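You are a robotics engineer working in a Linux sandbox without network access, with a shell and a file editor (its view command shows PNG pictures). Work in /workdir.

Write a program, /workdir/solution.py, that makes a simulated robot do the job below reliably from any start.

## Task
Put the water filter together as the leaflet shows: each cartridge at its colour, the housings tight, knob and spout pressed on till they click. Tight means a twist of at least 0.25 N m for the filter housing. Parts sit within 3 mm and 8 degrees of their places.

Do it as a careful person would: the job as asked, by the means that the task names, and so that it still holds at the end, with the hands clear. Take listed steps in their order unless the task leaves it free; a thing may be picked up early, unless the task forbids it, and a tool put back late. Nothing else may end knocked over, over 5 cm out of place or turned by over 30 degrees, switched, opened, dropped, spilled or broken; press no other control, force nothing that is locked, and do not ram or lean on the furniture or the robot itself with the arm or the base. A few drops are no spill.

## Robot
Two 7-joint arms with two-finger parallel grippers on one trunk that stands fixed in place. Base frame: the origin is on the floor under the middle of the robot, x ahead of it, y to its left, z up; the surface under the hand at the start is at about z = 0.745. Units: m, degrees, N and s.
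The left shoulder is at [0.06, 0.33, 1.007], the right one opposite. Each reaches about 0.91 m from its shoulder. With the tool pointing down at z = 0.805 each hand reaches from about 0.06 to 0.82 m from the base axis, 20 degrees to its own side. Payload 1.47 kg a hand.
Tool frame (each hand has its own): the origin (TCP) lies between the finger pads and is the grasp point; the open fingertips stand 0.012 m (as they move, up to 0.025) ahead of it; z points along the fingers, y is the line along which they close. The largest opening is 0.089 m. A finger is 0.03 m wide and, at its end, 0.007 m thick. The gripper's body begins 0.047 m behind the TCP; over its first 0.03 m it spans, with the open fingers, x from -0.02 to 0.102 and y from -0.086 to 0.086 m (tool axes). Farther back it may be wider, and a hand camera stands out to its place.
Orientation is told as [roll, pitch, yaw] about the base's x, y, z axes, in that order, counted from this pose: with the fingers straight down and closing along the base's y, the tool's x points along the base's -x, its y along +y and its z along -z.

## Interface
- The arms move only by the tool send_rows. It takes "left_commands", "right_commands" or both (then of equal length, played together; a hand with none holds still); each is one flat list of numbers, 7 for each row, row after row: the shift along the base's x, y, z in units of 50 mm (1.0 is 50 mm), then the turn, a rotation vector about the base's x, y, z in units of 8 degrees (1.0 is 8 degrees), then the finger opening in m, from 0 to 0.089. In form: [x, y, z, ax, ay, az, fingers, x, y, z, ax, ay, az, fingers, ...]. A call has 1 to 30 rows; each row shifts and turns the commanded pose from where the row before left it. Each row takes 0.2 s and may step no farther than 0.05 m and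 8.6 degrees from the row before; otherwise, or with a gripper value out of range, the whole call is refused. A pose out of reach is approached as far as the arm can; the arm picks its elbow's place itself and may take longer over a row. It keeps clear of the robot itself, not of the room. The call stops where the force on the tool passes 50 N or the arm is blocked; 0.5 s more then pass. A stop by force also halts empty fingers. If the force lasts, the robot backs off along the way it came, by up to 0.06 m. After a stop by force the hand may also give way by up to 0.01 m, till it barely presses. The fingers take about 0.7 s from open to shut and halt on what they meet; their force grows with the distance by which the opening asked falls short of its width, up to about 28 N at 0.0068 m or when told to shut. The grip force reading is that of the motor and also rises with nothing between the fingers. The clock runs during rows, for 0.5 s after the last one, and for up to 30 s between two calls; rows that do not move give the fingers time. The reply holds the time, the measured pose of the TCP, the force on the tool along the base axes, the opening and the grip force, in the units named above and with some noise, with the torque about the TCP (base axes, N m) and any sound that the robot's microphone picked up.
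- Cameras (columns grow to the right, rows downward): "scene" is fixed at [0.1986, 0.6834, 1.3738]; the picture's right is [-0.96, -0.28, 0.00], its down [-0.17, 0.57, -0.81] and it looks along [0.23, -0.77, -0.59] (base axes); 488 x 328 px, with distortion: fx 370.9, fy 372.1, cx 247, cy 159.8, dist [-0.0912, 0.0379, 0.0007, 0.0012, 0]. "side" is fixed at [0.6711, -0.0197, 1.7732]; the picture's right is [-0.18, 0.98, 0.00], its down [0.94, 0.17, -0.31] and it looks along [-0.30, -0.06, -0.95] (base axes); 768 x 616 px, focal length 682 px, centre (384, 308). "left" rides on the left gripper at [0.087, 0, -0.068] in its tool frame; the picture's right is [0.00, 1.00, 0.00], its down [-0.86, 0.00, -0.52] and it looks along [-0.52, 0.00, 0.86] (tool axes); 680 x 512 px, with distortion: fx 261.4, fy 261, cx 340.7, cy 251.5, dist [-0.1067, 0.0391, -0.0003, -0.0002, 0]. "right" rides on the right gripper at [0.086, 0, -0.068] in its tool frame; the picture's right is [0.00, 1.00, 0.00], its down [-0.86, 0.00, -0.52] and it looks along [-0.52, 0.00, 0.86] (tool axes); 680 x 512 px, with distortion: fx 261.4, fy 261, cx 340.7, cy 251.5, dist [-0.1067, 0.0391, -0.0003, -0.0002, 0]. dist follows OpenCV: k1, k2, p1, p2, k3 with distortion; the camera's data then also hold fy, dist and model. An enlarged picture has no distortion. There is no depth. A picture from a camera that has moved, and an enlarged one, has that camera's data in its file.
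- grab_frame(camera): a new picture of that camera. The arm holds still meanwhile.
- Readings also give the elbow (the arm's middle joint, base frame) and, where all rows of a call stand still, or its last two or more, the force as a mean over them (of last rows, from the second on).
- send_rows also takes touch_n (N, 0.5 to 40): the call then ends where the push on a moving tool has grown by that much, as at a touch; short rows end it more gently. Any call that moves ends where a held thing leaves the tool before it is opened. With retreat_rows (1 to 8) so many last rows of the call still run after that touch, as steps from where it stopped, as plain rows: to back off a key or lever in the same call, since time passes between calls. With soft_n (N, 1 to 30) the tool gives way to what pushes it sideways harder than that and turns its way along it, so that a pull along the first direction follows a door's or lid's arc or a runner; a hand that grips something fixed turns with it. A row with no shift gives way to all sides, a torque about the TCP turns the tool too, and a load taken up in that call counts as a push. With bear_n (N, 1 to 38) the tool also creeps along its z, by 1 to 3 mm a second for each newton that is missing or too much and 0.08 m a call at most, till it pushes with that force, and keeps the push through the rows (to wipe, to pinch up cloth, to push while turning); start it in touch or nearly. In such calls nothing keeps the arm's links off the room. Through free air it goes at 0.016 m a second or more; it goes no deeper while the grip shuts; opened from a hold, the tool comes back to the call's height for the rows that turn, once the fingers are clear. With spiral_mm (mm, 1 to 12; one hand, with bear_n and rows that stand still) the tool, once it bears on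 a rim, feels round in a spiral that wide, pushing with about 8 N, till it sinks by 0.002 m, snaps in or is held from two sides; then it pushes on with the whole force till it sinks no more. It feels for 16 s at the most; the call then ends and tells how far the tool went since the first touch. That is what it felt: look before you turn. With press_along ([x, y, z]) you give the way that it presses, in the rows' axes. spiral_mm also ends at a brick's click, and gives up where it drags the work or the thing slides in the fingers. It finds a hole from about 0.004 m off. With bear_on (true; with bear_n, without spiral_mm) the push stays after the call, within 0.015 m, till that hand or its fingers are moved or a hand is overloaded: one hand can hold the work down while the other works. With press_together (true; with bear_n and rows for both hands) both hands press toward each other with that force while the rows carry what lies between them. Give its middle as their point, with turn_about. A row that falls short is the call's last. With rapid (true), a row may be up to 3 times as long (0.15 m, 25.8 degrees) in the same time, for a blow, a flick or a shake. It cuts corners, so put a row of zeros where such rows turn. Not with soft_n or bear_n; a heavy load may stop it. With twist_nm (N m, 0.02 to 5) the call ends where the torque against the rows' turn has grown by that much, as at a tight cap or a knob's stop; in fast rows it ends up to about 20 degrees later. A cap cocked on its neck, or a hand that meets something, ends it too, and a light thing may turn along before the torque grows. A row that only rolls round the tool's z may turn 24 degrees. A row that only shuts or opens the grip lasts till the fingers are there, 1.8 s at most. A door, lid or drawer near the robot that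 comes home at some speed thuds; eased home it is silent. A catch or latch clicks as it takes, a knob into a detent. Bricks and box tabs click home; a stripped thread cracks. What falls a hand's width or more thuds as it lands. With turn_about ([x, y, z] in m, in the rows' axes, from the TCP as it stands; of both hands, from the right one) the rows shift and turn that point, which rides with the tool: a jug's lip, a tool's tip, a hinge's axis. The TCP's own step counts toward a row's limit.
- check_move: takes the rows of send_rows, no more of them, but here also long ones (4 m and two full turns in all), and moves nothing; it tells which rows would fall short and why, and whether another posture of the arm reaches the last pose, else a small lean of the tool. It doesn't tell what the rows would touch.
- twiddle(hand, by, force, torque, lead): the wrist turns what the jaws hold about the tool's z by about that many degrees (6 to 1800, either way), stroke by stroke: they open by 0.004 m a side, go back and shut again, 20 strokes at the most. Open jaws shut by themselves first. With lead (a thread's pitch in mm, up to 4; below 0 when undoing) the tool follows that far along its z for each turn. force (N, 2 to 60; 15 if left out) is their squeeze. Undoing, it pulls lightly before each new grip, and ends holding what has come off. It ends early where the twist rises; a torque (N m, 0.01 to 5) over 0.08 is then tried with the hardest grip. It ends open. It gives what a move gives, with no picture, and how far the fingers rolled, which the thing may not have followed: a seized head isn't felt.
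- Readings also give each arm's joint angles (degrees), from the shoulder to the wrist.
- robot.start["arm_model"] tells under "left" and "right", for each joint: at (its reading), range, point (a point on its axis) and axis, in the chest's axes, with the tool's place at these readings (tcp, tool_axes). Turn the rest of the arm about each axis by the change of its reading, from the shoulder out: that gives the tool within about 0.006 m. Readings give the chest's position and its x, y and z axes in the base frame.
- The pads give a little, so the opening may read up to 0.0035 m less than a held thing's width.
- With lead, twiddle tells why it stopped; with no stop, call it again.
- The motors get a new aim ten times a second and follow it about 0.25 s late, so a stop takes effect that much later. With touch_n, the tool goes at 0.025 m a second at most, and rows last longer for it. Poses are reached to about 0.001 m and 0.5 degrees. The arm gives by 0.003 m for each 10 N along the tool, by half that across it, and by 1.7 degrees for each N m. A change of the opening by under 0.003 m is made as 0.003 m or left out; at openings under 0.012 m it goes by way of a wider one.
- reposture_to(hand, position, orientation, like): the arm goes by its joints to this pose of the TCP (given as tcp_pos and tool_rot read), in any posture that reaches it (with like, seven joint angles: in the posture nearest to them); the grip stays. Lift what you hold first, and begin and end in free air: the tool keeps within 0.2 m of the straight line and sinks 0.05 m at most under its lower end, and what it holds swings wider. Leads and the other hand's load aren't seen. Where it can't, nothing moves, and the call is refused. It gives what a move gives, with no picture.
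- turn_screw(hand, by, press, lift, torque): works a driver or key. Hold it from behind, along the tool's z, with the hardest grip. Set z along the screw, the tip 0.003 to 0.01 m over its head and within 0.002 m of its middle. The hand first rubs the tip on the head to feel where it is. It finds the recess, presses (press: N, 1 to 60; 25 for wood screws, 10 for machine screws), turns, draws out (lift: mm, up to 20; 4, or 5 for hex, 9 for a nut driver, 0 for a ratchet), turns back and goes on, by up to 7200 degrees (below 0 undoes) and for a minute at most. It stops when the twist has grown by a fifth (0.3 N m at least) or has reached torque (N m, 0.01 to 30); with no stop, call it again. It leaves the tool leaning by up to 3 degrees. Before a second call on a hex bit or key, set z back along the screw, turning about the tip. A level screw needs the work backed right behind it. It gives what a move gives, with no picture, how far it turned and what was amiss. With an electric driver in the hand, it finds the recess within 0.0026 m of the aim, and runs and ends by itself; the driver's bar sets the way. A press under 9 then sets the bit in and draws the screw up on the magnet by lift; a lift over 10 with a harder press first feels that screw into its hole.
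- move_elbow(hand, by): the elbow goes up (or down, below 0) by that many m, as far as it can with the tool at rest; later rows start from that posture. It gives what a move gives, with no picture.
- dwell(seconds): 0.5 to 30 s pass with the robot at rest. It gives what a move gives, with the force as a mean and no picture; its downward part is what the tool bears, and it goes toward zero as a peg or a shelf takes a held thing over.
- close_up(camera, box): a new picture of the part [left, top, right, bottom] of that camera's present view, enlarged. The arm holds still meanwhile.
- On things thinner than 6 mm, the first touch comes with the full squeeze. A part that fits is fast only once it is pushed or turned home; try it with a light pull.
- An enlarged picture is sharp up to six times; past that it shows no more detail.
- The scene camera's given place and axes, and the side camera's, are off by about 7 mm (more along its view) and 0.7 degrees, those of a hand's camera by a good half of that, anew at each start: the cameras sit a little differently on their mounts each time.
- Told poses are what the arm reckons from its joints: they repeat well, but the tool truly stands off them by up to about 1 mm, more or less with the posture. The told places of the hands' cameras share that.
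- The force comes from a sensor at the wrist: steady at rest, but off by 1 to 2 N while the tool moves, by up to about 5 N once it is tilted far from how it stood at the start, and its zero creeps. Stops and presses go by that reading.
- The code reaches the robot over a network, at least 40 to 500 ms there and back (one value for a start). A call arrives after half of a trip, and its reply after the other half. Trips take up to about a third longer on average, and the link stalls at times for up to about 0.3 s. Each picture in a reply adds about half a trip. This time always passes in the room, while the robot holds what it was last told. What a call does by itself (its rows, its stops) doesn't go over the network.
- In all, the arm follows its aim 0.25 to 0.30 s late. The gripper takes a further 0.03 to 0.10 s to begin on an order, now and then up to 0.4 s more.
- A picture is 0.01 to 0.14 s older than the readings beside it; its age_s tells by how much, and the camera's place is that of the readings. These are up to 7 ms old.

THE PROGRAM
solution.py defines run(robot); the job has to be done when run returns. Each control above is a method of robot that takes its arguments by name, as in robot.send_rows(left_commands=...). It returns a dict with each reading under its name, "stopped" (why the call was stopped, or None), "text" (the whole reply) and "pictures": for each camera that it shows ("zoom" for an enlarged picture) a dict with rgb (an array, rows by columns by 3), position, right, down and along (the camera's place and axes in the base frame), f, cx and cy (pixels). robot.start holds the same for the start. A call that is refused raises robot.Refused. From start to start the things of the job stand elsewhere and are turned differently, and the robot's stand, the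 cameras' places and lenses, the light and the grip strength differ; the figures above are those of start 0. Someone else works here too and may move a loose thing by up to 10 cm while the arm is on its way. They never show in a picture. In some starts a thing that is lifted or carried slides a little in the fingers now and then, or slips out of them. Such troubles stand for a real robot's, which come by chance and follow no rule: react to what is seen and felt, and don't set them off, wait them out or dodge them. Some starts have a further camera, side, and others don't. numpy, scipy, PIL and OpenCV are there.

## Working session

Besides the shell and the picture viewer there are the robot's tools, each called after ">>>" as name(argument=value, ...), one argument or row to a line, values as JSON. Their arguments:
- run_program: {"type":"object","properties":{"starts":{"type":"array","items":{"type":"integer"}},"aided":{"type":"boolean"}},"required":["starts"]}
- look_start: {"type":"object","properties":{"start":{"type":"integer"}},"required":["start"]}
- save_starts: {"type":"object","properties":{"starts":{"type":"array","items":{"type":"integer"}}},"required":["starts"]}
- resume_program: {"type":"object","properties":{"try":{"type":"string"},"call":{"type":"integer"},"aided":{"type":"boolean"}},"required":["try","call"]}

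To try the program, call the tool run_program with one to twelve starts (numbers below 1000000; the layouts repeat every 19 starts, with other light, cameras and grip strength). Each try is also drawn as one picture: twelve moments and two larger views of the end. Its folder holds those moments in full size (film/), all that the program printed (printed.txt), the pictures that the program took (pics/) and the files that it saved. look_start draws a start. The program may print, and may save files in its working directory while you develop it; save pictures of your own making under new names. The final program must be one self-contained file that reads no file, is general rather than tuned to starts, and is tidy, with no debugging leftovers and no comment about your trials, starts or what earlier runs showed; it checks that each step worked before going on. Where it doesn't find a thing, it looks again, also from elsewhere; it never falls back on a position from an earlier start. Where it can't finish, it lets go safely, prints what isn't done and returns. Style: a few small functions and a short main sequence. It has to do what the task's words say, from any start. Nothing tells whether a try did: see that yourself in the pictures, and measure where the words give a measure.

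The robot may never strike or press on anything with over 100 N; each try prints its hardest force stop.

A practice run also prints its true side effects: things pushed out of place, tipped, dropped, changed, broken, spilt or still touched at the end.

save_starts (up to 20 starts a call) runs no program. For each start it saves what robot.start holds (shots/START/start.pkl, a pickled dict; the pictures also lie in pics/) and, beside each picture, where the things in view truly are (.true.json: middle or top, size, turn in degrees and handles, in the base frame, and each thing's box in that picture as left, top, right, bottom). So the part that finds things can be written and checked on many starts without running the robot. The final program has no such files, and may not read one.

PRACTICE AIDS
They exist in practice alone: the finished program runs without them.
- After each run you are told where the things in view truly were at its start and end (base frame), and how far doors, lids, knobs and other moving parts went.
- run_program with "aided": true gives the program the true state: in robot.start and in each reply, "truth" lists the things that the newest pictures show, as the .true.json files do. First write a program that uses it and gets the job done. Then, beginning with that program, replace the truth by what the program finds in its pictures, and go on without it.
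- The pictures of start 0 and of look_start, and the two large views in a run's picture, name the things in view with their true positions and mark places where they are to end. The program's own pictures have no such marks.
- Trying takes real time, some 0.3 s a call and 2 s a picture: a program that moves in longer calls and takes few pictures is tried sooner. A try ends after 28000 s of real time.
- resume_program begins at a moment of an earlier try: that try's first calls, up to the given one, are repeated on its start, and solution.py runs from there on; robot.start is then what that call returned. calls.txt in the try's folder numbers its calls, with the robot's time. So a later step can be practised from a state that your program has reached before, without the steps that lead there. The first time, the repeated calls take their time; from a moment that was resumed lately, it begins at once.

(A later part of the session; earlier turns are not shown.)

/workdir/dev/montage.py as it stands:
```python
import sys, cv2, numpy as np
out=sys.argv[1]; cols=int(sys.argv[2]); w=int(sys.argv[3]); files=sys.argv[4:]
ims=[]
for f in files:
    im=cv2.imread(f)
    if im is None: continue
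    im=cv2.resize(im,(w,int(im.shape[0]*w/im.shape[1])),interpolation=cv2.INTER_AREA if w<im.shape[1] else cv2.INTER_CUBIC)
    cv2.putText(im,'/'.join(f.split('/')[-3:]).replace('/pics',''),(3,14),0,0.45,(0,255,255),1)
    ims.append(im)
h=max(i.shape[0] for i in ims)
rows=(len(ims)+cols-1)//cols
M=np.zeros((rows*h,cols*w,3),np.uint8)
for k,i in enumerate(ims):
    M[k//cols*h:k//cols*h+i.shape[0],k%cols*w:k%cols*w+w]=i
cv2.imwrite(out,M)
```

View /workdir/runs/002_start0/pics/005_zoom.png

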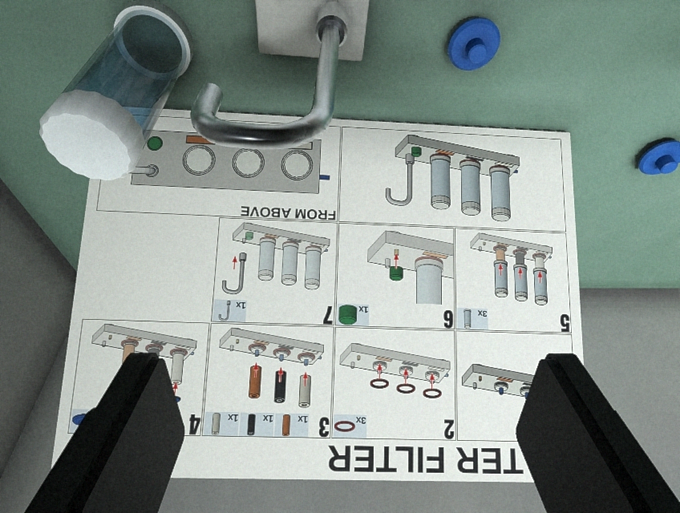

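View /workdir/runs/002_start0/pics/002_zoom.png

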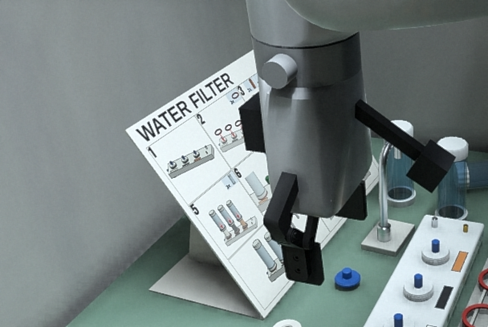

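View /workdir/runs/002_start0/pics/008_zoom.png

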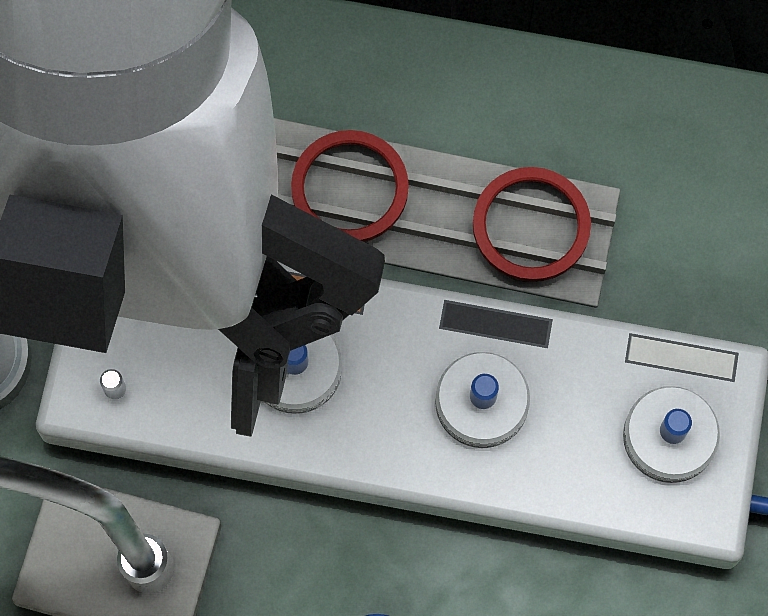

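View /workdir/runs/002_start0/pics/011_zoom.png

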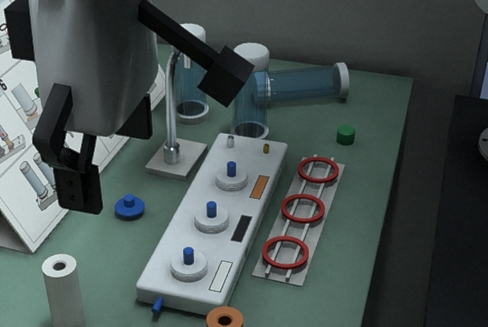

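```bash
cd /workdir; cat > solution.py <<'E'
import numpy as np
from scipy.spatial.transform import Rotation as Rot
def run(robot):
    r=robot.start
    def go(hand,p,rv=(0,0,0),op=0.089):
        nonlocal r
        d=np.array(p)-np.array(r[hand+'_tcp_pos'])
        rv=np.array(rv,float)
        n=int(max(np.linalg.norm(d)/0.04,np.linalg.norm(rv)/8))+1
        rows=[*(d/n/0.05),*(rv/n/8),op]*n
        r=robot.send_rows(**{hand+'_commands':[float(x) for x in rows]})
        print(r[hand+'_tcp_pos'],r[hand+'_tool_rot'],r['stopped'])
    def zoom(cam,p,half):
        P=robot.grab_frame(camera=cam)['pictures'][cam]
        for q in p:
            d=np.array(q)-P['position']; z=d@P['along']
            x,y=d@P['right']/z,d@P['down']/z
            k=P.get('dist',[0,0]); r2=x*x+y*y; s=1+k[0]*r2+k[1]*r2*r2
            u,v=P['cx']+P['f']*x*s,P['cy']+P['f']*y*s
            h=half/z*P['f']
            try:
                o=robot.close_up(camera=cam,box=[int(u-h),int(v-h*.75),int(u+h),int(v+h*.75)])
                print({a:b for a,b in o['pictures']['zoom'].items() if a!='rgb'})
            except robot.Refused as e: print(e)
    go('left',(0.35,0.3,1.1))
    go('right',(0.55,-0.147,1.1),(0,-25,0))
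    pts=[]
    for dz in (0.05,-0.02,-0.09):
        for dy in (0.1,0.0,-0.1):
            pts.append((0.705+dz*0.9,-0.147+dy,0.878+dz))
    zoom('right',pts,0.065)
    go('right',(0.33,-0.15,0.96),(0,25,0))
    zoom('right',[(0.42,-0.2,0.77),(0.42,-0.1,0.77),(0.33,-0.094,0.758),(0.307,-0.28,0.755),(0.395,-0.377,0.771),(0.441,-0.25,0.815),(0.52,-0.163,0.78),(0.542,-0.041,0.757)],0.07)
E
```

```text
(no output)
```

>>> run_program(
  starts=[0],
  aided=true,
)

```text
start 0: the program ran to its end; ended at 10 s after 22 calls; force stops 0; side effects: none; picture: runs/003_start0/film.png
truly, at the start (base frame, m): seal ring middle [0.332, -0.007, 0.758], turned -2.0 degrees; sediment cartridge middle [0.528, 0.166, 0.792], turned 140.0 degrees; cartridge stopper middle [0.542, -0.041, 0.757], turned 111.0 degrees; seal ring middle [0.33, -0.094, 0.758], turned -2.0 degrees; carbon cartridge middle [0.619, 0.256, 0.792], turned 172.0 degrees; cartridge stopper middle [0.647, 0.167, 0.757], turned 6.0 degrees; seal ring middle [0.327, -0.181, 0.758], turned -2.0 degrees; ceramic cartridge middle [0.348, 0.191, 0.792], turned 145.0 degrees; cartridge stopper middle [0.417, 0.276, 0.757], turned 171.0 degrees; filter housing middle [0.542, -0.284, 0.815], turned 3.0 degrees; filter housing middle [0.441, -0.25, 0.815], turned 0.0 degrees; filter housing middle [0.395, -0.377, 0.771], turned 115.0 degrees; swan spout middle [0.52, -0.178, 0.835], turned -94.0 degrees; tap knob middle [0.307, -0.28, 0.755], turned -72.0 degrees; seal rest middle [0.33, -0.094, 0.75], turned -92.0 degrees; spout stand middle [0.521, -0.163, 0.759], turned -94.0 degrees
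truly, at the end (base frame, m): seal ring middle [0.332, -0.007, 0.758], turned -2.0 degrees; sediment cartridge middle [0.528, 0.166, 0.792], turned 140.0 degrees; cartridge stopper middle [0.542, -0.041, 0.757], turned 111.0 degrees; seal ring middle [0.33, -0.094, 0.758], turned -2.0 degrees; carbon cartridge middle [0.619, 0.256, 0.792], turned 172.0 degrees; cartridge stopper middle [0.647, 0.167, 0.757], turned 6.0 degrees; seal ring middle [0.327, -0.181, 0.758], turned -2.0 degrees; ceramic cartridge middle [0.348, 0.191, 0.792], turned 145.0 degrees; cartridge stopper middle [0.417, 0.276, 0.757], turned 171.0 degrees; filter housing middle [0.542, -0.284, 0.815], turned 3.0 degrees; filter housing middle [0.441, -0.25, 0.815], turned 0.0 degrees; filter housing middle [0.395, -0.377, 0.771], turned 115.0 degrees; swan spout middle [0.52, -0.178, 0.835], turned -94.0 degrees; tap knob middle [0.307, -0.28, 0.755], turned -72.0 degrees; seal rest middle [0.33, -0.094, 0.75], turned -92.0 degrees; spout stand middle [0.521, -0.163, 0.759], turned -94.0 degrees
0021, -0.5592]), 'f': 1597.1, 'cx': -144.8, 'cy': 1105.9, 'age_s': 0.071}
{'position': array([ 0.4445, -0.1475,  1.1247]), 'right': array([3.e-03, 1.e+00, 5.e-04]), 'down': array([ 0.5592, -0.0022,  0.829 ]), 'along': array([ 0.829 , -0.0021, -0.5593]), 'f': 1643.9, 'cx': 337.7, 'cy': 1129.5, 'age_s': 0.088}
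{'position': array([ 0.4445, -0.1475,  1.1247]), 'right': array([3.e-03, 1.e+00, 5.e-04]), 'down': array([ 0.5592, -0.0021,  0.829 ]), 'along': array([ 0.829 , -0.0022, -0.5592]), 'f': 1598.8, 'cx': 817.6, 'cy': 1106.6, 'age_s': 0.089}
[0.3303, -0.15, 0.9608] [-0.1, -0.1, -0.1] None
{'position': array([ 0.2449, -0.1506,  1.0279]), 'right': array([-3.0e-04,  1.0e+00, -3.8e-03]), 'down': array([0.8562, 0.0023, 0.5167]), 'along': array([ 0.5167, -0.0032, -0.8561]), 'f': 1477.0, 'cx': 578.2, 'cy': 180.8, 'age_s': 0.078}
{'position': array([ 0.2447, -0.1506,  1.0278]), 'right': array([-4.0e-04,  1.0e+00, -3.8e-03]), 'down': array([0.8565, 0.0023, 0.5163]), 'along': array([ 0.5163, -0.0031, -0.8564]), 'f': 1479.0, 'cx': 94.8, 'cy': 178.0, 'age_s': 0.095}
{'position': array([ 0.2447, -0.1507,  1.0279]), 'right': array([-4.0e-04,  1.0e+00, -3.9e-03]), 'down': array([0.8565, 0.0023, 0.5163]), 'along': array([ 0.5163, -0.0032, -0.8564]), 'f': 1281.7, 'cx': 64.8, 'cy': 579.7, 'age_s': 0.089}
{'position': array([ 0.2448, -0.1507,  1.0279]), 'right': array([-3.0e-04,  1.0e+00, -3.9e-03]), 'down': array([0.8564, 0.0023, 0.5164]), 'along': array([ 0.5164, -0.0032, -0.8563]), 'f': 1178.1, 'cx': 923.4, 'cy': 661.7, 'age_s': 0.083}
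{'position': array([ 0.2448, -0.1507,  1.0279]), 'right': array([-3.0e-04,  1.0e+00, -3.9e-03]), 'down': array([0.8564, 0.0023, 0.5164]), 'along': array([ 0.5164, -0.0032, -0.8563]), 'f': 1293.8, 'cx': 1327.4, 'cy': 280.0, 'age_s': 0.067}
{'position': array([ 0.2448, -0.1507,  1.0279]), 'right': array([-4.0e-04,  1.0e+00, -3.9e-03]), 'down': array([0.8564, 0.0023, 0.5165]), 'along': array([ 0.5165, -0.0032, -0.8563]), 'f': 1302.1, 'cx': 808.0, 'cy': -12.8, 'age_s': 0.084}
{'position': array([ 0.2449, -0.1507,  1.0279]), 'right': array([-4.0e-04,  1.0e+00, -3.9e-03]), 'down': array([0.8564, 0.0023, 0.5165]), 'along': array([ 0.5165, -0.0032, -0.8563]), 'f': 1652.9, 'cx': 399.9, 'cy': -244.7, 'age_s': 0.067}
{'position': array([ 0.2449, -0.1507,  1.0279]), 'right': array([-4.0e-04,  1.0e+00, -3.8e-03]), 'down': array([0.8564, 0.0023, 0.5165]), 'along': array([ 0.5165, -0.0031, -0.8563]), 'f': 1777.2, 'cx': -171.8, 'cy': -276.9, 'age_s': 0.068}
```

```bash
cd /workdir; ls runs/003_start0/pics/*zoom.png; python3 - <<'E'
import cv2,glob,numpy as np
fs=sorted(glob.glob('/workdir/runs/003_start0/pics/*zoom.png'))
ims=[cv2.resize(cv2.imread(f),(640,480))[::-1,::-1] for f in fs[:9]]
cv2.imwrite('/workdir/view/m1.png',np.vstack([np.hstack(ims[i*3:i*3+3]) for i in range(3)]))
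ims=[cv2.resize(cv2.imread(f),(640,480)) for f in fs[9:]]+[np.zeros((480,640,3),np.uint8)]
cv2.imwrite('/workdir/view/m2.png',np.vstack([np.hstack(ims[i*3:i*3+3]) for i in range(3)]))
E
```

```text
runs/003_start0/pics/005_zoom.png
runs/003_start0/pics/006_zoom.png
runs/003_start0/pics/007_zoom.png
runs/003_start0/pics/008_zoom.png
runs/003_start0/pics/009_zoom.png
runs/003_start0/pics/010_zoom.png
runs/003_start0/pics/011_zoom.png
runs/003_start0/pics/012_zoom.png
runs/003_start0/pics/013_zoom.png
runs/003_start0/pics/016_zoom.png
runs/003_start0/pics/017_zoom.png
runs/003_start0/pics/018_zoom.png
runs/003_start0/pics/019_zoom.png
runs/003_start0/pics/020_zoom.png
runs/003_start0/pics/021_zoom.png
runs/003_start0/pics/022_zoom.png
runs/003_start0/pics/023_zoom.png
```

View /workdir/view/m1.png

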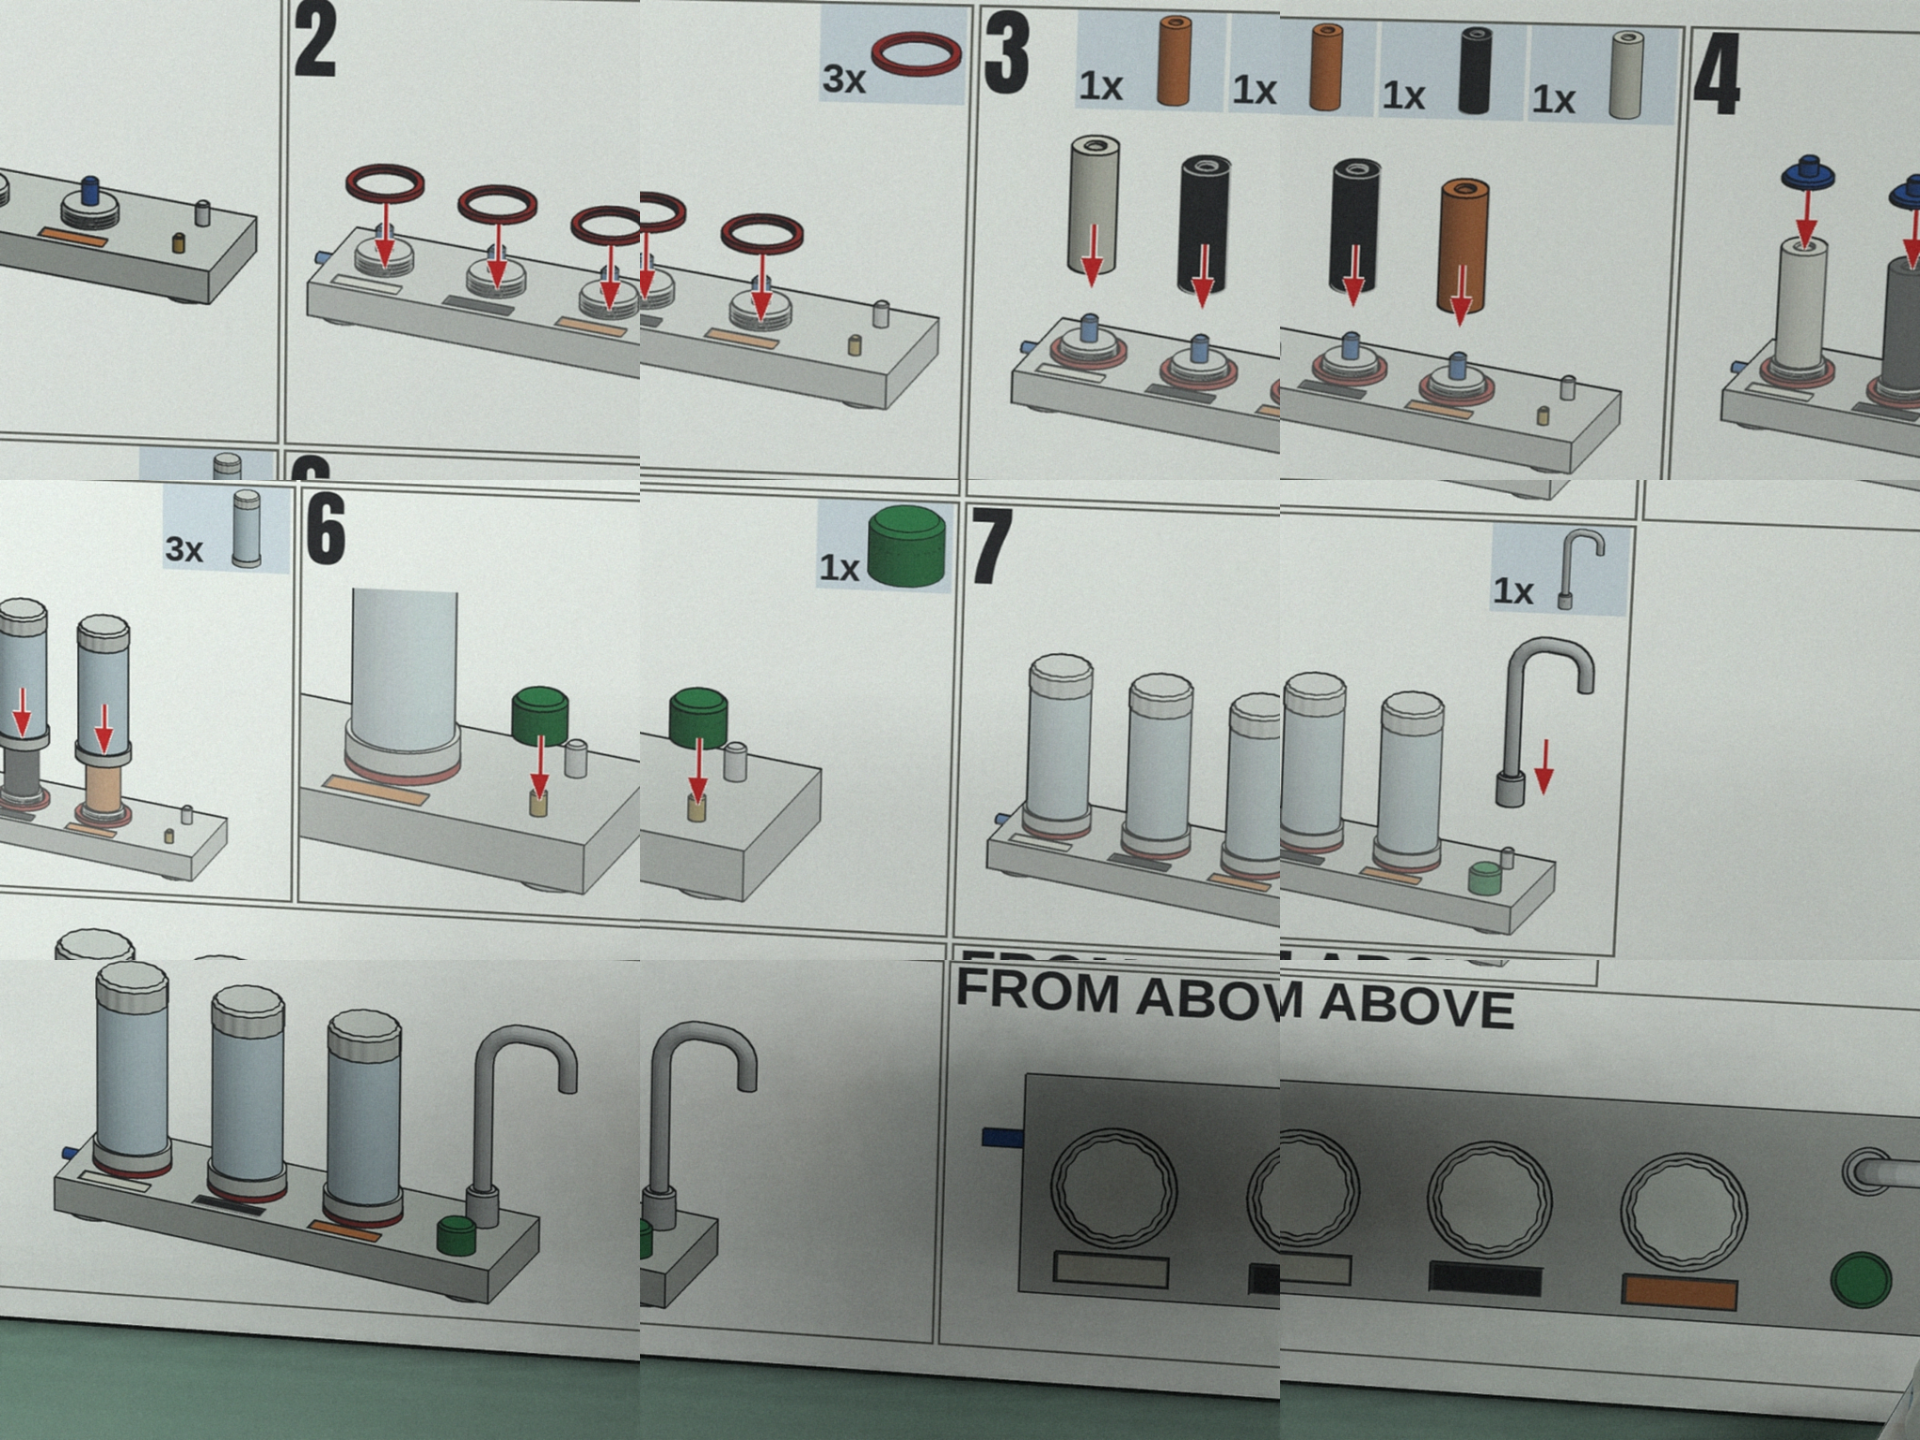

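View /workdir/view/m2.png

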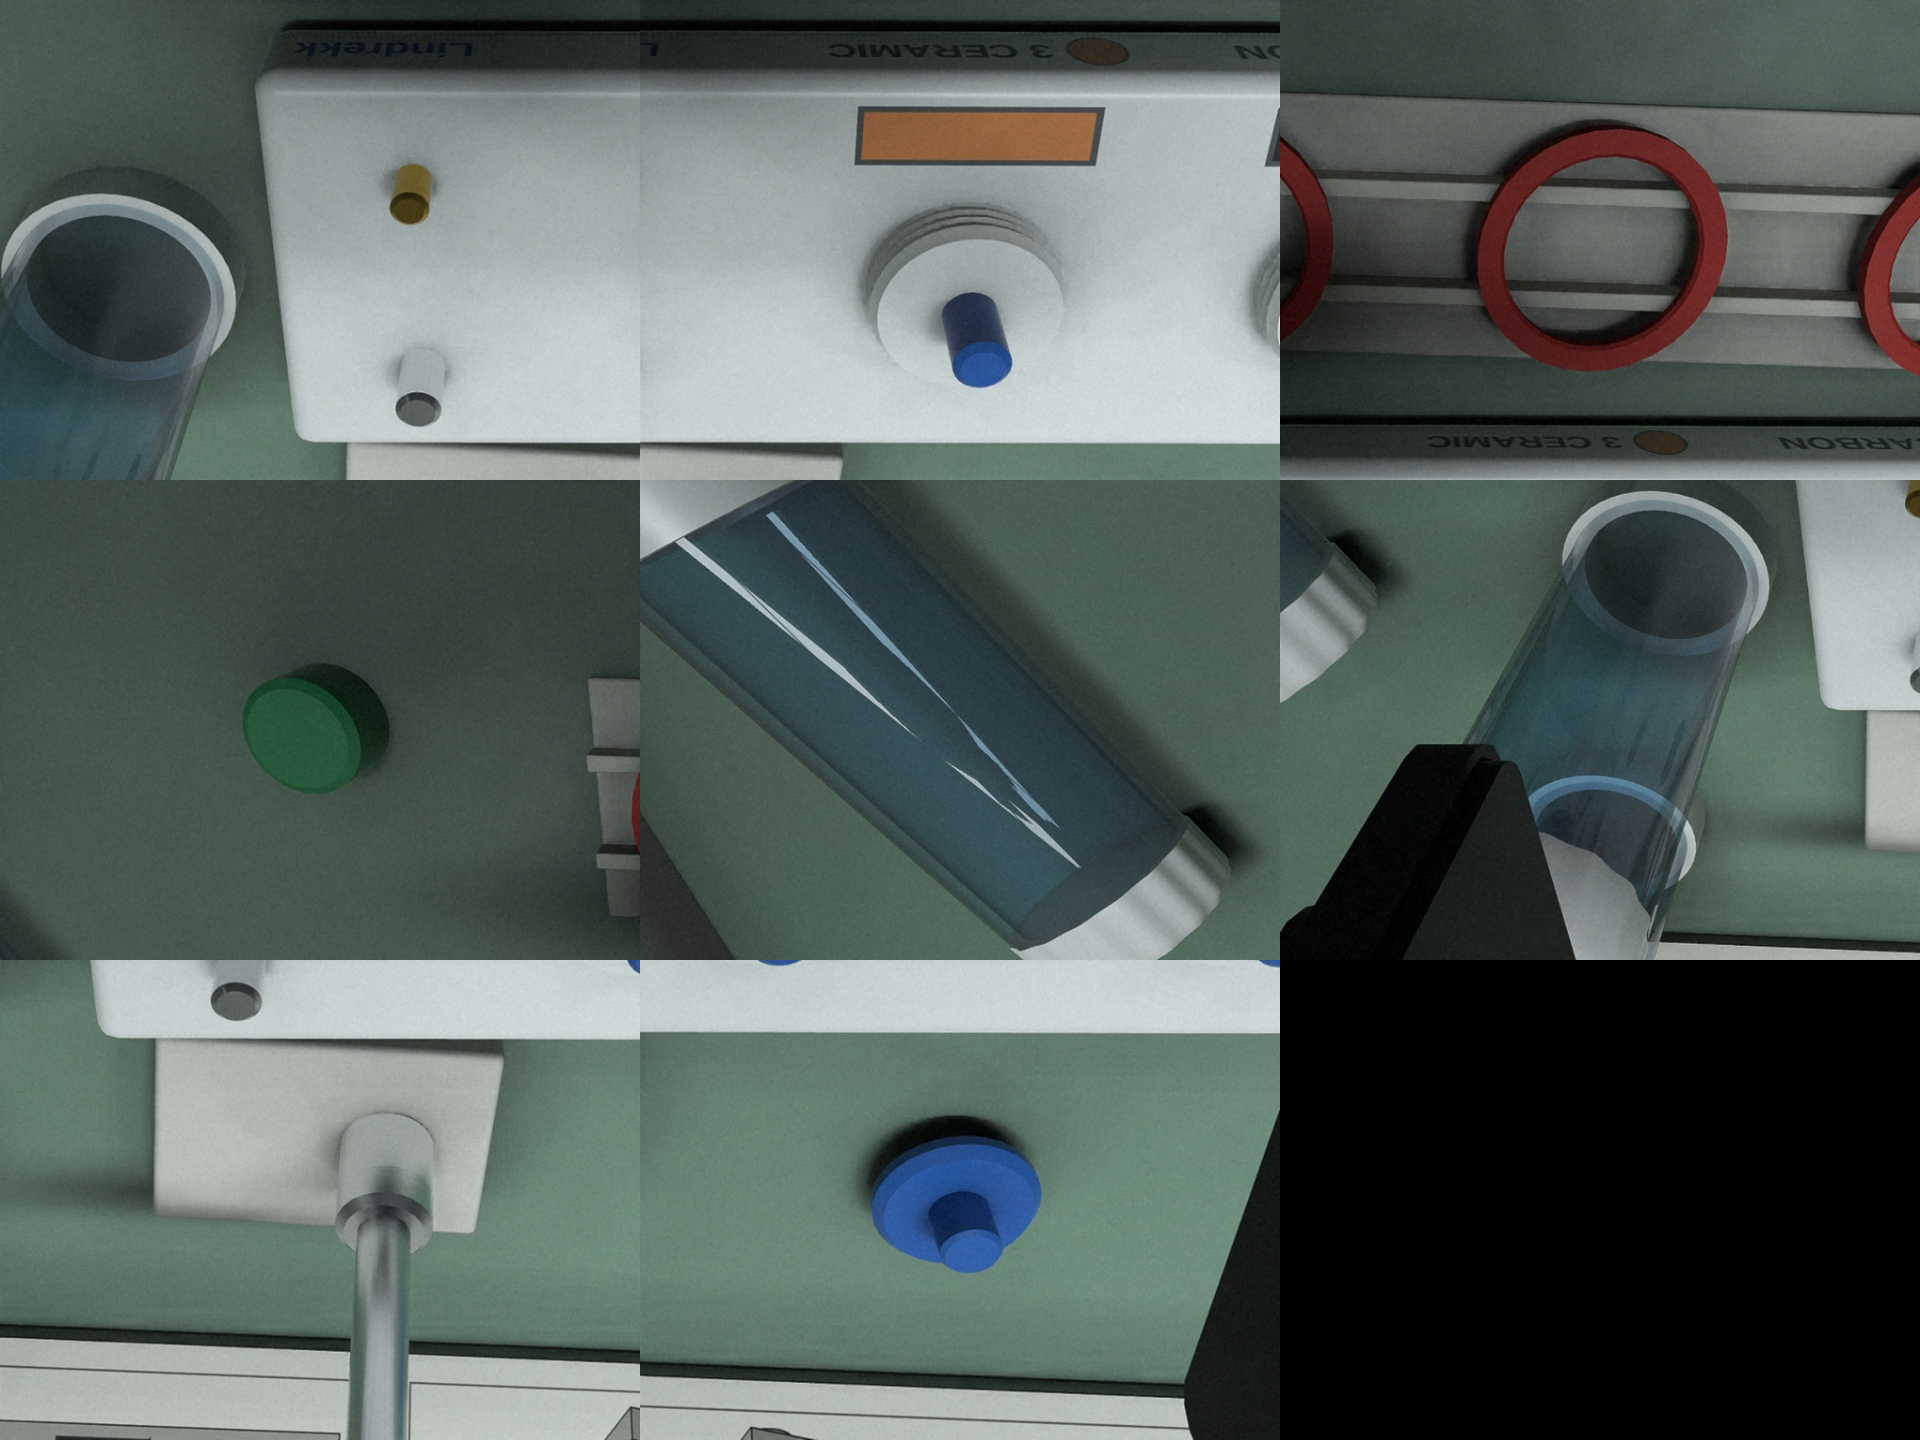

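>>> save_starts(
  starts=[19,20,21,22,23,24,25,26,27,28,29,30,31,32,33,34,35,36,37],
)

```text
shots/19: start.pkl, pics/000_scene.true.json, pics/000_right.true.json, pics/000_left.true.json, pics/000_side.true.json
shots/20: start.pkl, pics/000_scene.true.json, pics/000_right.true.json, pics/000_left.true.json, pics/000_side.true.json
shots/21: start.pkl, pics/000_scene.true.json, pics/000_right.true.json, pics/000_left.true.json, pics/000_side.true.json
shots/22: start.pkl, pics/000_scene.true.json, pics/000_right.true.json, pics/000_left.true.json, pics/000_side.true.json
shots/23: start.pkl, pics/000_scene.true.json, pics/000_right.true.json, pics/000_left.true.json, pics/000_side.true.json
shots/24: start.pkl, pics/000_scene.true.json, pics/000_right.true.json, pics/000_left.true.json, pics/000_side.true.json
shots/25: start.pkl, pics/000_scene.true.json, pics/000_right.true.json, pics/000_left.true.json, pics/000_side.true.json
shots/26: start.pkl, pics/000_scene.true.json, pics/000_right.true.json, pics/000_left.true.json, pics/000_side.true.json
shots/27: start.pkl, pics/000_scene.true.json, pics/000_right.true.json, pics/000_left.true.json, pics/000_side.true.json
shots/28: start.pkl, pics/000_scene.true.json, pics/000_right.true.json, pics/000_left.true.json, pics/000_side.true.json
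shots/29: start.pkl, pics/000_scene.true.json, pics/000_right.true.json, pics/000_left.true.json, pics/000_side.true.json
shots/30: start.pkl, pics/000_scene.true.json, pics/000_right.true.json, pics/000_left.true.json, pics/000_side.true.json
shots/31: start.pkl, pics/000_scene.true.json, pics/000_right.true.json, pics/000_left.true.json, pics/000_side.true.json
shots/32: start.pkl, pics/000_scene.true.json, pics/000_right.true.json, pics/000_left.true.json, pics/000_side.true.json
shots/33: start.pkl, pics/000_scene.true.json, pics/000_right.true.json, pics/000_left.true.json, pics/000_side.true.json
shots/34: start.pkl, pics/000_scene.true.json, pics/000_right.true.json, pics/000_left.true.json, pics/000_side.true.json
shots/35: start.pkl, pics/000_scene.true.json, pics/000_right.true.json, pics/000_left.true.json, pics/000_side.true.json
shots/36: start.pkl, pics/000_scene.true.json, pics/000_right.true.json, pics/000_left.true.json, pics/000_side.true.json
shots/37: start.pkl, pics/000_scene.true.json, pics/000_right.true.json, pics/000_left.true.json, pics/000_side.true.json
```

```bash
cd /workdir; python3 - <<'E'
import json,glob,pickle,numpy as np
for s in range(38):
    d=pickle.load(open(f'/workdir/shots/{s}/start.pkl','rb'))
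    seen={}
    for f in glob.glob(f'/workdir/shots/{s}/pics/*.true.json'):
        for t in json.load(open(f))['things']:
            seen[t['name']]=t
    k=seen.get('tap knob'); sp=seen.get('swan spout')
    print(s,d['left_tcp_pos'],d['right_tcp_pos'],d['left_tool_rot'][2],d['right_tool_rot'][2],'j7',d['left_joint angles'][6],d['right_joint angles'][6],'side' in d['pictures'],d['pictures']['left']['rgb'].shape[:2],round(d['pictures']['left']['f']),round(d['pictures']['right']['f']),k['centre'],sp and sp['yaw'],d['chest position'][2])
E
python3 dev/montage.py view/m1.png 4 480 $(for i in 1 2 4 5 10 11 12 15 16 17 18 7; do echo shots/$i/pics/000_right.png; done)
```

```text
0 [0.4591, 0.0592, 0.9874] [0.3681, -0.3445, 1.1028] 0.0 -0.1 j7 -145.7 151.6 True (512, 680) 261 261 [0.307, -0.28, 0.755] -94.0 1.007
1 [0.4207, 0.1921, 1.0852] [0.4043, -0.225, 1.0401] 0.0 0.0 j7 -154.8 -144.9 True (512, 680) 261 261 [0.456, -0.13, 0.755] -78.0 1.007
2 [0.41, 0.2148, 1.0407] [0.4354, -0.157, 1.0301] 0.0 0.0 j7 -155.8 -149.2 True (512, 680) 261 261 [0.494, -0.112, 0.755] -52.0 1.0069
3 [0.3458, 0.6104, 1.1079] [0.415, -0.2042, 1.0375] 0.0 -0.1 j7 136.5 -138.0 True (512, 680) 261 261 [0.466, -0.089, 0.755] -81.0 1.0071
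4 [0.4443, 0.1293, 1.0168] [0.3899, -0.2489, 1.0865] 0.0 0.0 j7 -149.3 -139.1 True (512, 680) 261 261 [0.485, -0.156, 0.755] -118.0 1.0071
5 [0.3846, 0.0749, 1.1004] [0.3874, -0.253, 1.0826] 0.0 0.1 j7 -141.5 -143.2 True (512, 680) 261 261 [0.391, -0.286, 0.755] -96.0 1.007
6 [0.3704, 0.1291, 1.0762] [0.4176, -0.1997, 1.0792] 0.0 0.0 j7 -140.8 -148.1 True (512, 680) 261 261 [0.461, -0.154, 0.755] -90.0 1.0069
7 [0.4091, 0.2168, 1.101] [0.4188, -0.1972, 1.0363] 0.1 0.0 j7 -156.5 -138.8 True (512, 680) 261 261 [0.422, -0.159, 0.755] -94.0 1.007
8 [0.3739, 0.1178, 1.0727] [0.4332, -0.1632, 1.0202] 0.1 0.0 j7 -138.4 -148.4 True (512, 680) 261 261 [0.395, -0.133, 0.755] -101.0 1.007
9 [0.3479, 0.1798, 1.1083] [0.3604, -0.1527, 1.1032] 0.0 0.0 j7 -142.7 -137.4 True (512, 680) 261 261 [0.417, -0.129, 0.755] -99.0 1.0071
10 [0.3837, 0.0771, 1.0927] [0.4073, -0.3457, 1.0257] 0.0 0.1 j7 -141.7 151.6 True (512, 680) 261 261 [0.325, -0.23, 0.755] -93.0 1.0069
11 [0.3751, 0.1131, 1.0739] [0.3868, -0.3234, 1.0788] 0.1 0.0 j7 -140.8 -152.5 True (512, 680) 261 261 [0.488, -0.223, 0.755] -123.0 1.0068
12 [0.375, 0.113, 1.0674] [0.4049, -0.2235, 1.093] 0.0 0.0 j7 -140.8 -139.4 True (512, 680) 261 261 [0.41, -0.28, 0.755] -68.0 1.007
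13 [0.4292, 0.1724, 1.0494] [0.4271, -0.1777, 1.0366] 0.0 0.0 j7 -153.4 -152.8 True (512, 680) 261 261 [0.35, -0.133, 0.755] -110.0 1.007
14 [0.3708, 0.1253, 1.0905] [0.4293, -0.1735, 1.0218] 0.0 0.0 j7 -138.6 -152.7 True (512, 680) 261 261 [0.474, -0.135, 0.755] -67.0 1.007
15 [0.427, 0.1783, 1.0737] [0.4701, -0.2413, 1.0124] 0.0 -0.2 j7 -138.7 -154.7 True (512, 680) 261 261 [0.454, -0.122, 0.755] -101.0 1.0071
16 [0.4022, 0.5377, 1.047] [0.3388, -0.1958, 1.1173] 0.0 0.0 j7 141.5 -136.1 True (512, 680) 261 261 [0.469, -0.215, 0.755] -65.0 1.0069
17 [0.4885, 0.0687, 0.9872] [0.3667, -0.2822, 1.1169] 0.0 0.1 j7 -146.7 -150.1 True (512, 680) 261 261 [0.327, -0.314, 0.755] -90.0 1.0072
18 [0.3527, 0.1699, 1.1154] [0.3753, -0.1128, 1.0775] 0.0 -0.1 j7 -138.6 -139.9 True (512, 680) 261 261 [0.427, -0.097, 0.755] -103.0 1.0071
19 [0.384, 0.0768, 1.0851] [0.4272, -0.3192, 1.0075] 0.0 0.0 j7 -141.6 158.1 True (512, 680) 261 261 [0.307, -0.28, 0.755] -94.0 1.007
20 [0.372, 0.1226, 1.1057] [0.4259, -0.1805, 1.009] 0.0 0.1 j7 -138.9 -146.4 True (512, 680) 261 261 [0.456, -0.13, 0.755] -78.0 1.0071
21 [0.397, 0.2378, 1.0965] [0.4311, -0.1681, 1.0385] 0.0 0.0 j7 -157.9 -149.4 True (512, 680) 261 261 [0.494, -0.112, 0.755] -52.0 1.0071
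22 [0.4049, 0.2246, 1.1008] [0.4162, -0.2025, 1.0159] 0.1 0.0 j7 -157.0 -138.4 True (512, 680) 261 261 [0.466, -0.089, 0.755] -81.0 1.0069
23 [0.3735, 0.1179, 1.106] [0.4294, -0.1729, 1.061] 0.0 0.0 j7 -141.1 -139.3 True (512, 680) 261 261 [0.485, -0.156, 0.755] -118.0 1.0071
24 [0.4518, 0.0991, 1.0285] [0.3533, -0.2991, 1.117] 0.0 0.0 j7 -149.7 -152.3 True (512, 680) 261 261 [0.391, -0.286, 0.755] -96.0 1.007
25 [0.4546, 0.0872, 1.0379] [0.3502, -0.1748, 1.1131] 0.0 -0.1 j7 -148.5 -137.9 True (512, 680) 261 261 [0.461, -0.154, 0.755] -90.0 1.0068
26 [0.3562, 0.1629, 1.0897] [0.4424, -0.1361, 1.016] 0.0 0.0 j7 -141.9 -148.5 True (512, 680) 261 261 [0.422, -0.159, 0.755] -94.0 1.0071
27 [0.4321, 0.1665, 1.0218] [0.354, -0.1677, 1.0968] 0.1 -0.1 j7 -153.1 -137.7 True (512, 680) 261 261 [0.395, -0.133, 0.755] -101.0 1.007
28 [0.3726, 0.1196, 1.1088] [0.4068, -0.2224, 1.063] -0.2 -0.1 j7 -139.1 -149.9 True (512, 680) 261 261 [0.417, -0.129, 0.755] -99.0 1.0071
29 [0.5045, 0.0264, 1.0362] [0.4458, -0.2929, 1.0477] 0.0 0.0 j7 -142.0 -162.7 True (512, 680) 261 261 [0.325, -0.23, 0.755] -93.0 1.007
30 [0.3789, 0.0969, 1.088] [0.4034, -0.2261, 1.0852] -0.1 0.1 j7 -140.7 -139.2 True (512, 680) 261 261 [0.488, -0.223, 0.755] -123.0 1.0072
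31 [0.4519, 0.1017, 1.0484] [0.4062, -0.2217, 1.0381] 0.1 0.0 j7 -149.9 -138.1 True (512, 680) 261 261 [0.41, -0.28, 0.755] -68.0 1.0069
32 [0.4203, 0.1941, 1.01] [0.3665, -0.1379, 1.1011] 0.0 0.0 j7 -154.7 -139.8 True (512, 680) 261 261 [0.35, -0.133, 0.755] -110.0 1.0071
33 [0.3617, 0.1501, 1.1072] [0.4161, -0.2019, 1.0283] 0.1 -0.2 j7 -138.9 -149.9 True (512, 680) 261 261 [0.474, -0.135, 0.755] -67.0 1.007
34 [0.3626, 0.1488, 1.1061] [0.4323, -0.1647, 1.0448] 0.0 0.0 j7 -139.2 -149.4 True (512, 680) 261 261 [0.454, -0.122, 0.755] -101.0 1.007
35 [0.458, 0.0662, 1.0228] [0.4382, -0.3053, 1.0104] 0.0 0.0 j7 -146.5 156.1 True (512, 680) 261 261 [0.469, -0.215, 0.755] -65.0 1.0067
36 [0.5479, 0.0818, 1.0426] [0.3682, -0.2811, 1.1128] 0.0 -0.1 j7 -148.7 -150.0 True (512, 680) 261 261 [0.327, -0.314, 0.755] -90.0 1.007
37 [0.4187, 0.1968, 1.0412] [0.3637, -0.146, 1.1131] -0.1 0.1 j7 -154.9 -139.6 True (512, 680) 261 261 [0.427, -0.097, 0.755] -103.0 1.007
```

View /workdir/view/m1.png

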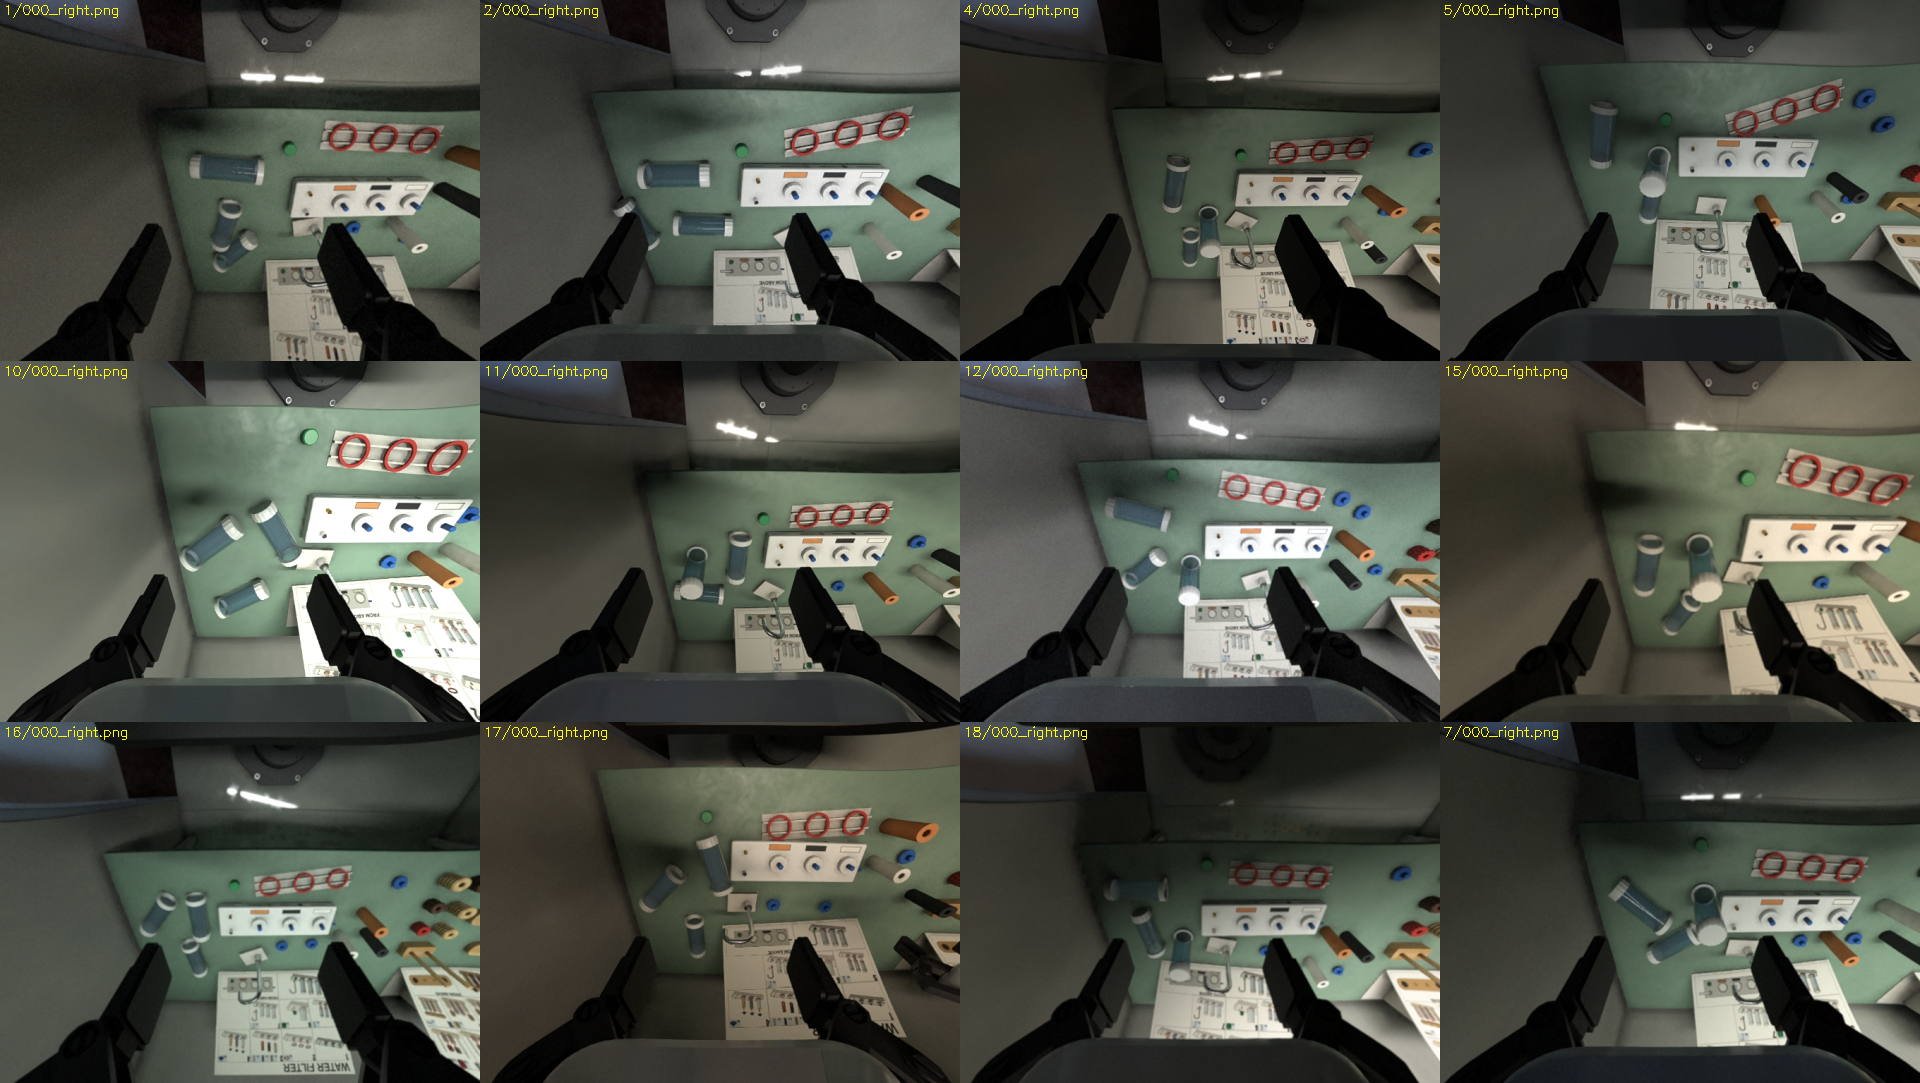

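```bash
cd /workdir; cat > dev/x0.py <<'E'
import numpy as np, pickle
from scipy.spatial.transform import Rotation as Rot
R0=np.diag([-1.,1,-1])
def rot(yaw,pitch=0,roll=0):
    return Rot.from_euler('xyz',[roll,pitch,yaw],degrees=True).as_matrix()@R0
class X:
    def __init__(s,robot): s.b=robot; s.r=robot.start; s.op={'left':.089,'right':.089}; s.log=[]
    def pose(s,h):
        a=s.r[h+'_tool_rot']; return np.array(s.r[h+'_tcp_pos']),rot(a[2],a[1],a[0])
    def rows(s,h,p,R=None,step=.04):
        p0,R1=s.pose(h); d=np.array(p)-p0
        rv=np.zeros(3) if R is None else Rot.from_matrix(R@R1.T).as_rotvec(degrees=True)
        n=int(max(np.linalg.norm(d)/step,np.linalg.norm(rv)/8))+1
        return [[*(d/n/.05),*(rv/n/8),s.op[h]]]*n
    def send(s,h,rows,**k):
        for i in range(0,len(rows),30):
            s.r=s.b.send_rows(**{h+'_commands':[float(x) for r in rows[i:i+30] for x in r]},**k)
        return s.r
    def go(s,h,p,R=None,step=.04,**k):
        s.send(h,s.rows(h,p,R,step)+([] if k else [[0]*6+[s.op[h]]]*2),**k); s.show(h)
    def show(s,h,t=''):
        r=s.r; print(t,h[0],r[h+'_tcp_pos'],r[h+'_tool_rot'],'F',r[h+'_wrist_force'],'T',r[h+'_wrist_torque'],'o',r[h+'_opening'],r[h+'_grip_force'],'j',[int(a) for a in r[h+'_joint angles']],r['stopped'] or '',r.get('sound',''))
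    def grip(s,h,w):
        s.op[h]=w; s.send(h,[[0]*6+[w]]); s.show(h,'grip')
    def pic(s,cam,tag=''):
        s.r=s.b.grab_frame(camera=cam); s.keep(s.r['pictures'][cam],cam,tag); return s.r['pictures'][cam]
    def keep(s,P,cam,tag):
        s.log.append(dict(P,cam=cam,tag=tag,r={k:v for k,v in s.r.items() if k not in('pictures','text')}))
    def zoom(s,h,q,half,tag=''):
        p,R=s.pose(h); c=p+R@[.087,0,-.068]; d=R.T@(np.array(q)-c)
        z=d@[-.517,0,.856]; x,y=d[1]/z,d@[-.856,0,-.517]/z
        r2=x*x+y*y; k=1-.1067*r2+.0391*r2*r2
        u,v=340.7+261.4*x*k,251.5+261*y*k; w=half/z*261
        box=[max(0,int(u-w)),max(0,int(v-w*.75)),min(680,int(u+w)),min(512,int(v+w*.75))]
        try: s.r=s.b.close_up(camera=h,box=box); s.keep(s.r['pictures']['zoom'],h,tag); return s.r['pictures']['zoom']
        except s.b.Refused as e: print(e)
    def save(s): pickle.dump(s.log,open('log.pkl','wb'))
E
cat dev/x0.py > solution.py; cat >> solution.py <<'E'
def run(robot):
    x=X(robot)
    c=np.array([.42,-.03,.79])
    o=robot.check_move(left_commands=[0,0,0,0,0,-120/8,.089]); print({k:v for k,v in o.items() if k!='pictures'})
    o=robot.check_move(left_commands=[9,5,-4,0,0,90/8,.089]); print(o['text'])
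    o=robot.check_move(left_commands=[0,0,0,0,0,250/8,.089]); print(o['text'])
    x.go('right',(.3,-.36,1.15))
    for yaw,z in((0,1.0),(0,.9),(90,.95),(180,.95),(270,.95),(180,1.05),(90,1.0),(0,1.0)):
        R=rot(yaw); off=R@[1,0,0]*(-.087+.25*(z+.068-.79))
        x.go('left',(c[0]+off[0],c[1]+off[1],z),R)
        x.pic('left','full')
        for dy in(.085,0,-.085,-.155): x.zoom('left',c+[0,dy,0],.055,f'm{dy}')
    # gripper seen from the other hand
    x.go('left',(.40,.12,1.0),rot(0))
    x.go('right',(.35,-.25,1.08),rot(60))
    x.go('right',(.40,-.25,1.07),rot(90,-55))
    for yaw in(0,90,180,270):
        x.go('left',(.40,.12,1.0),rot(yaw))
        for w in((.089,.05,0) if yaw==90 else (.089,)):
            x.grip('left',w); x.zoom('right',(.4,.12,1.08),.17,'grip')
        x.op['left']=.089
    x.save()
E
```

```text
(no output)
```

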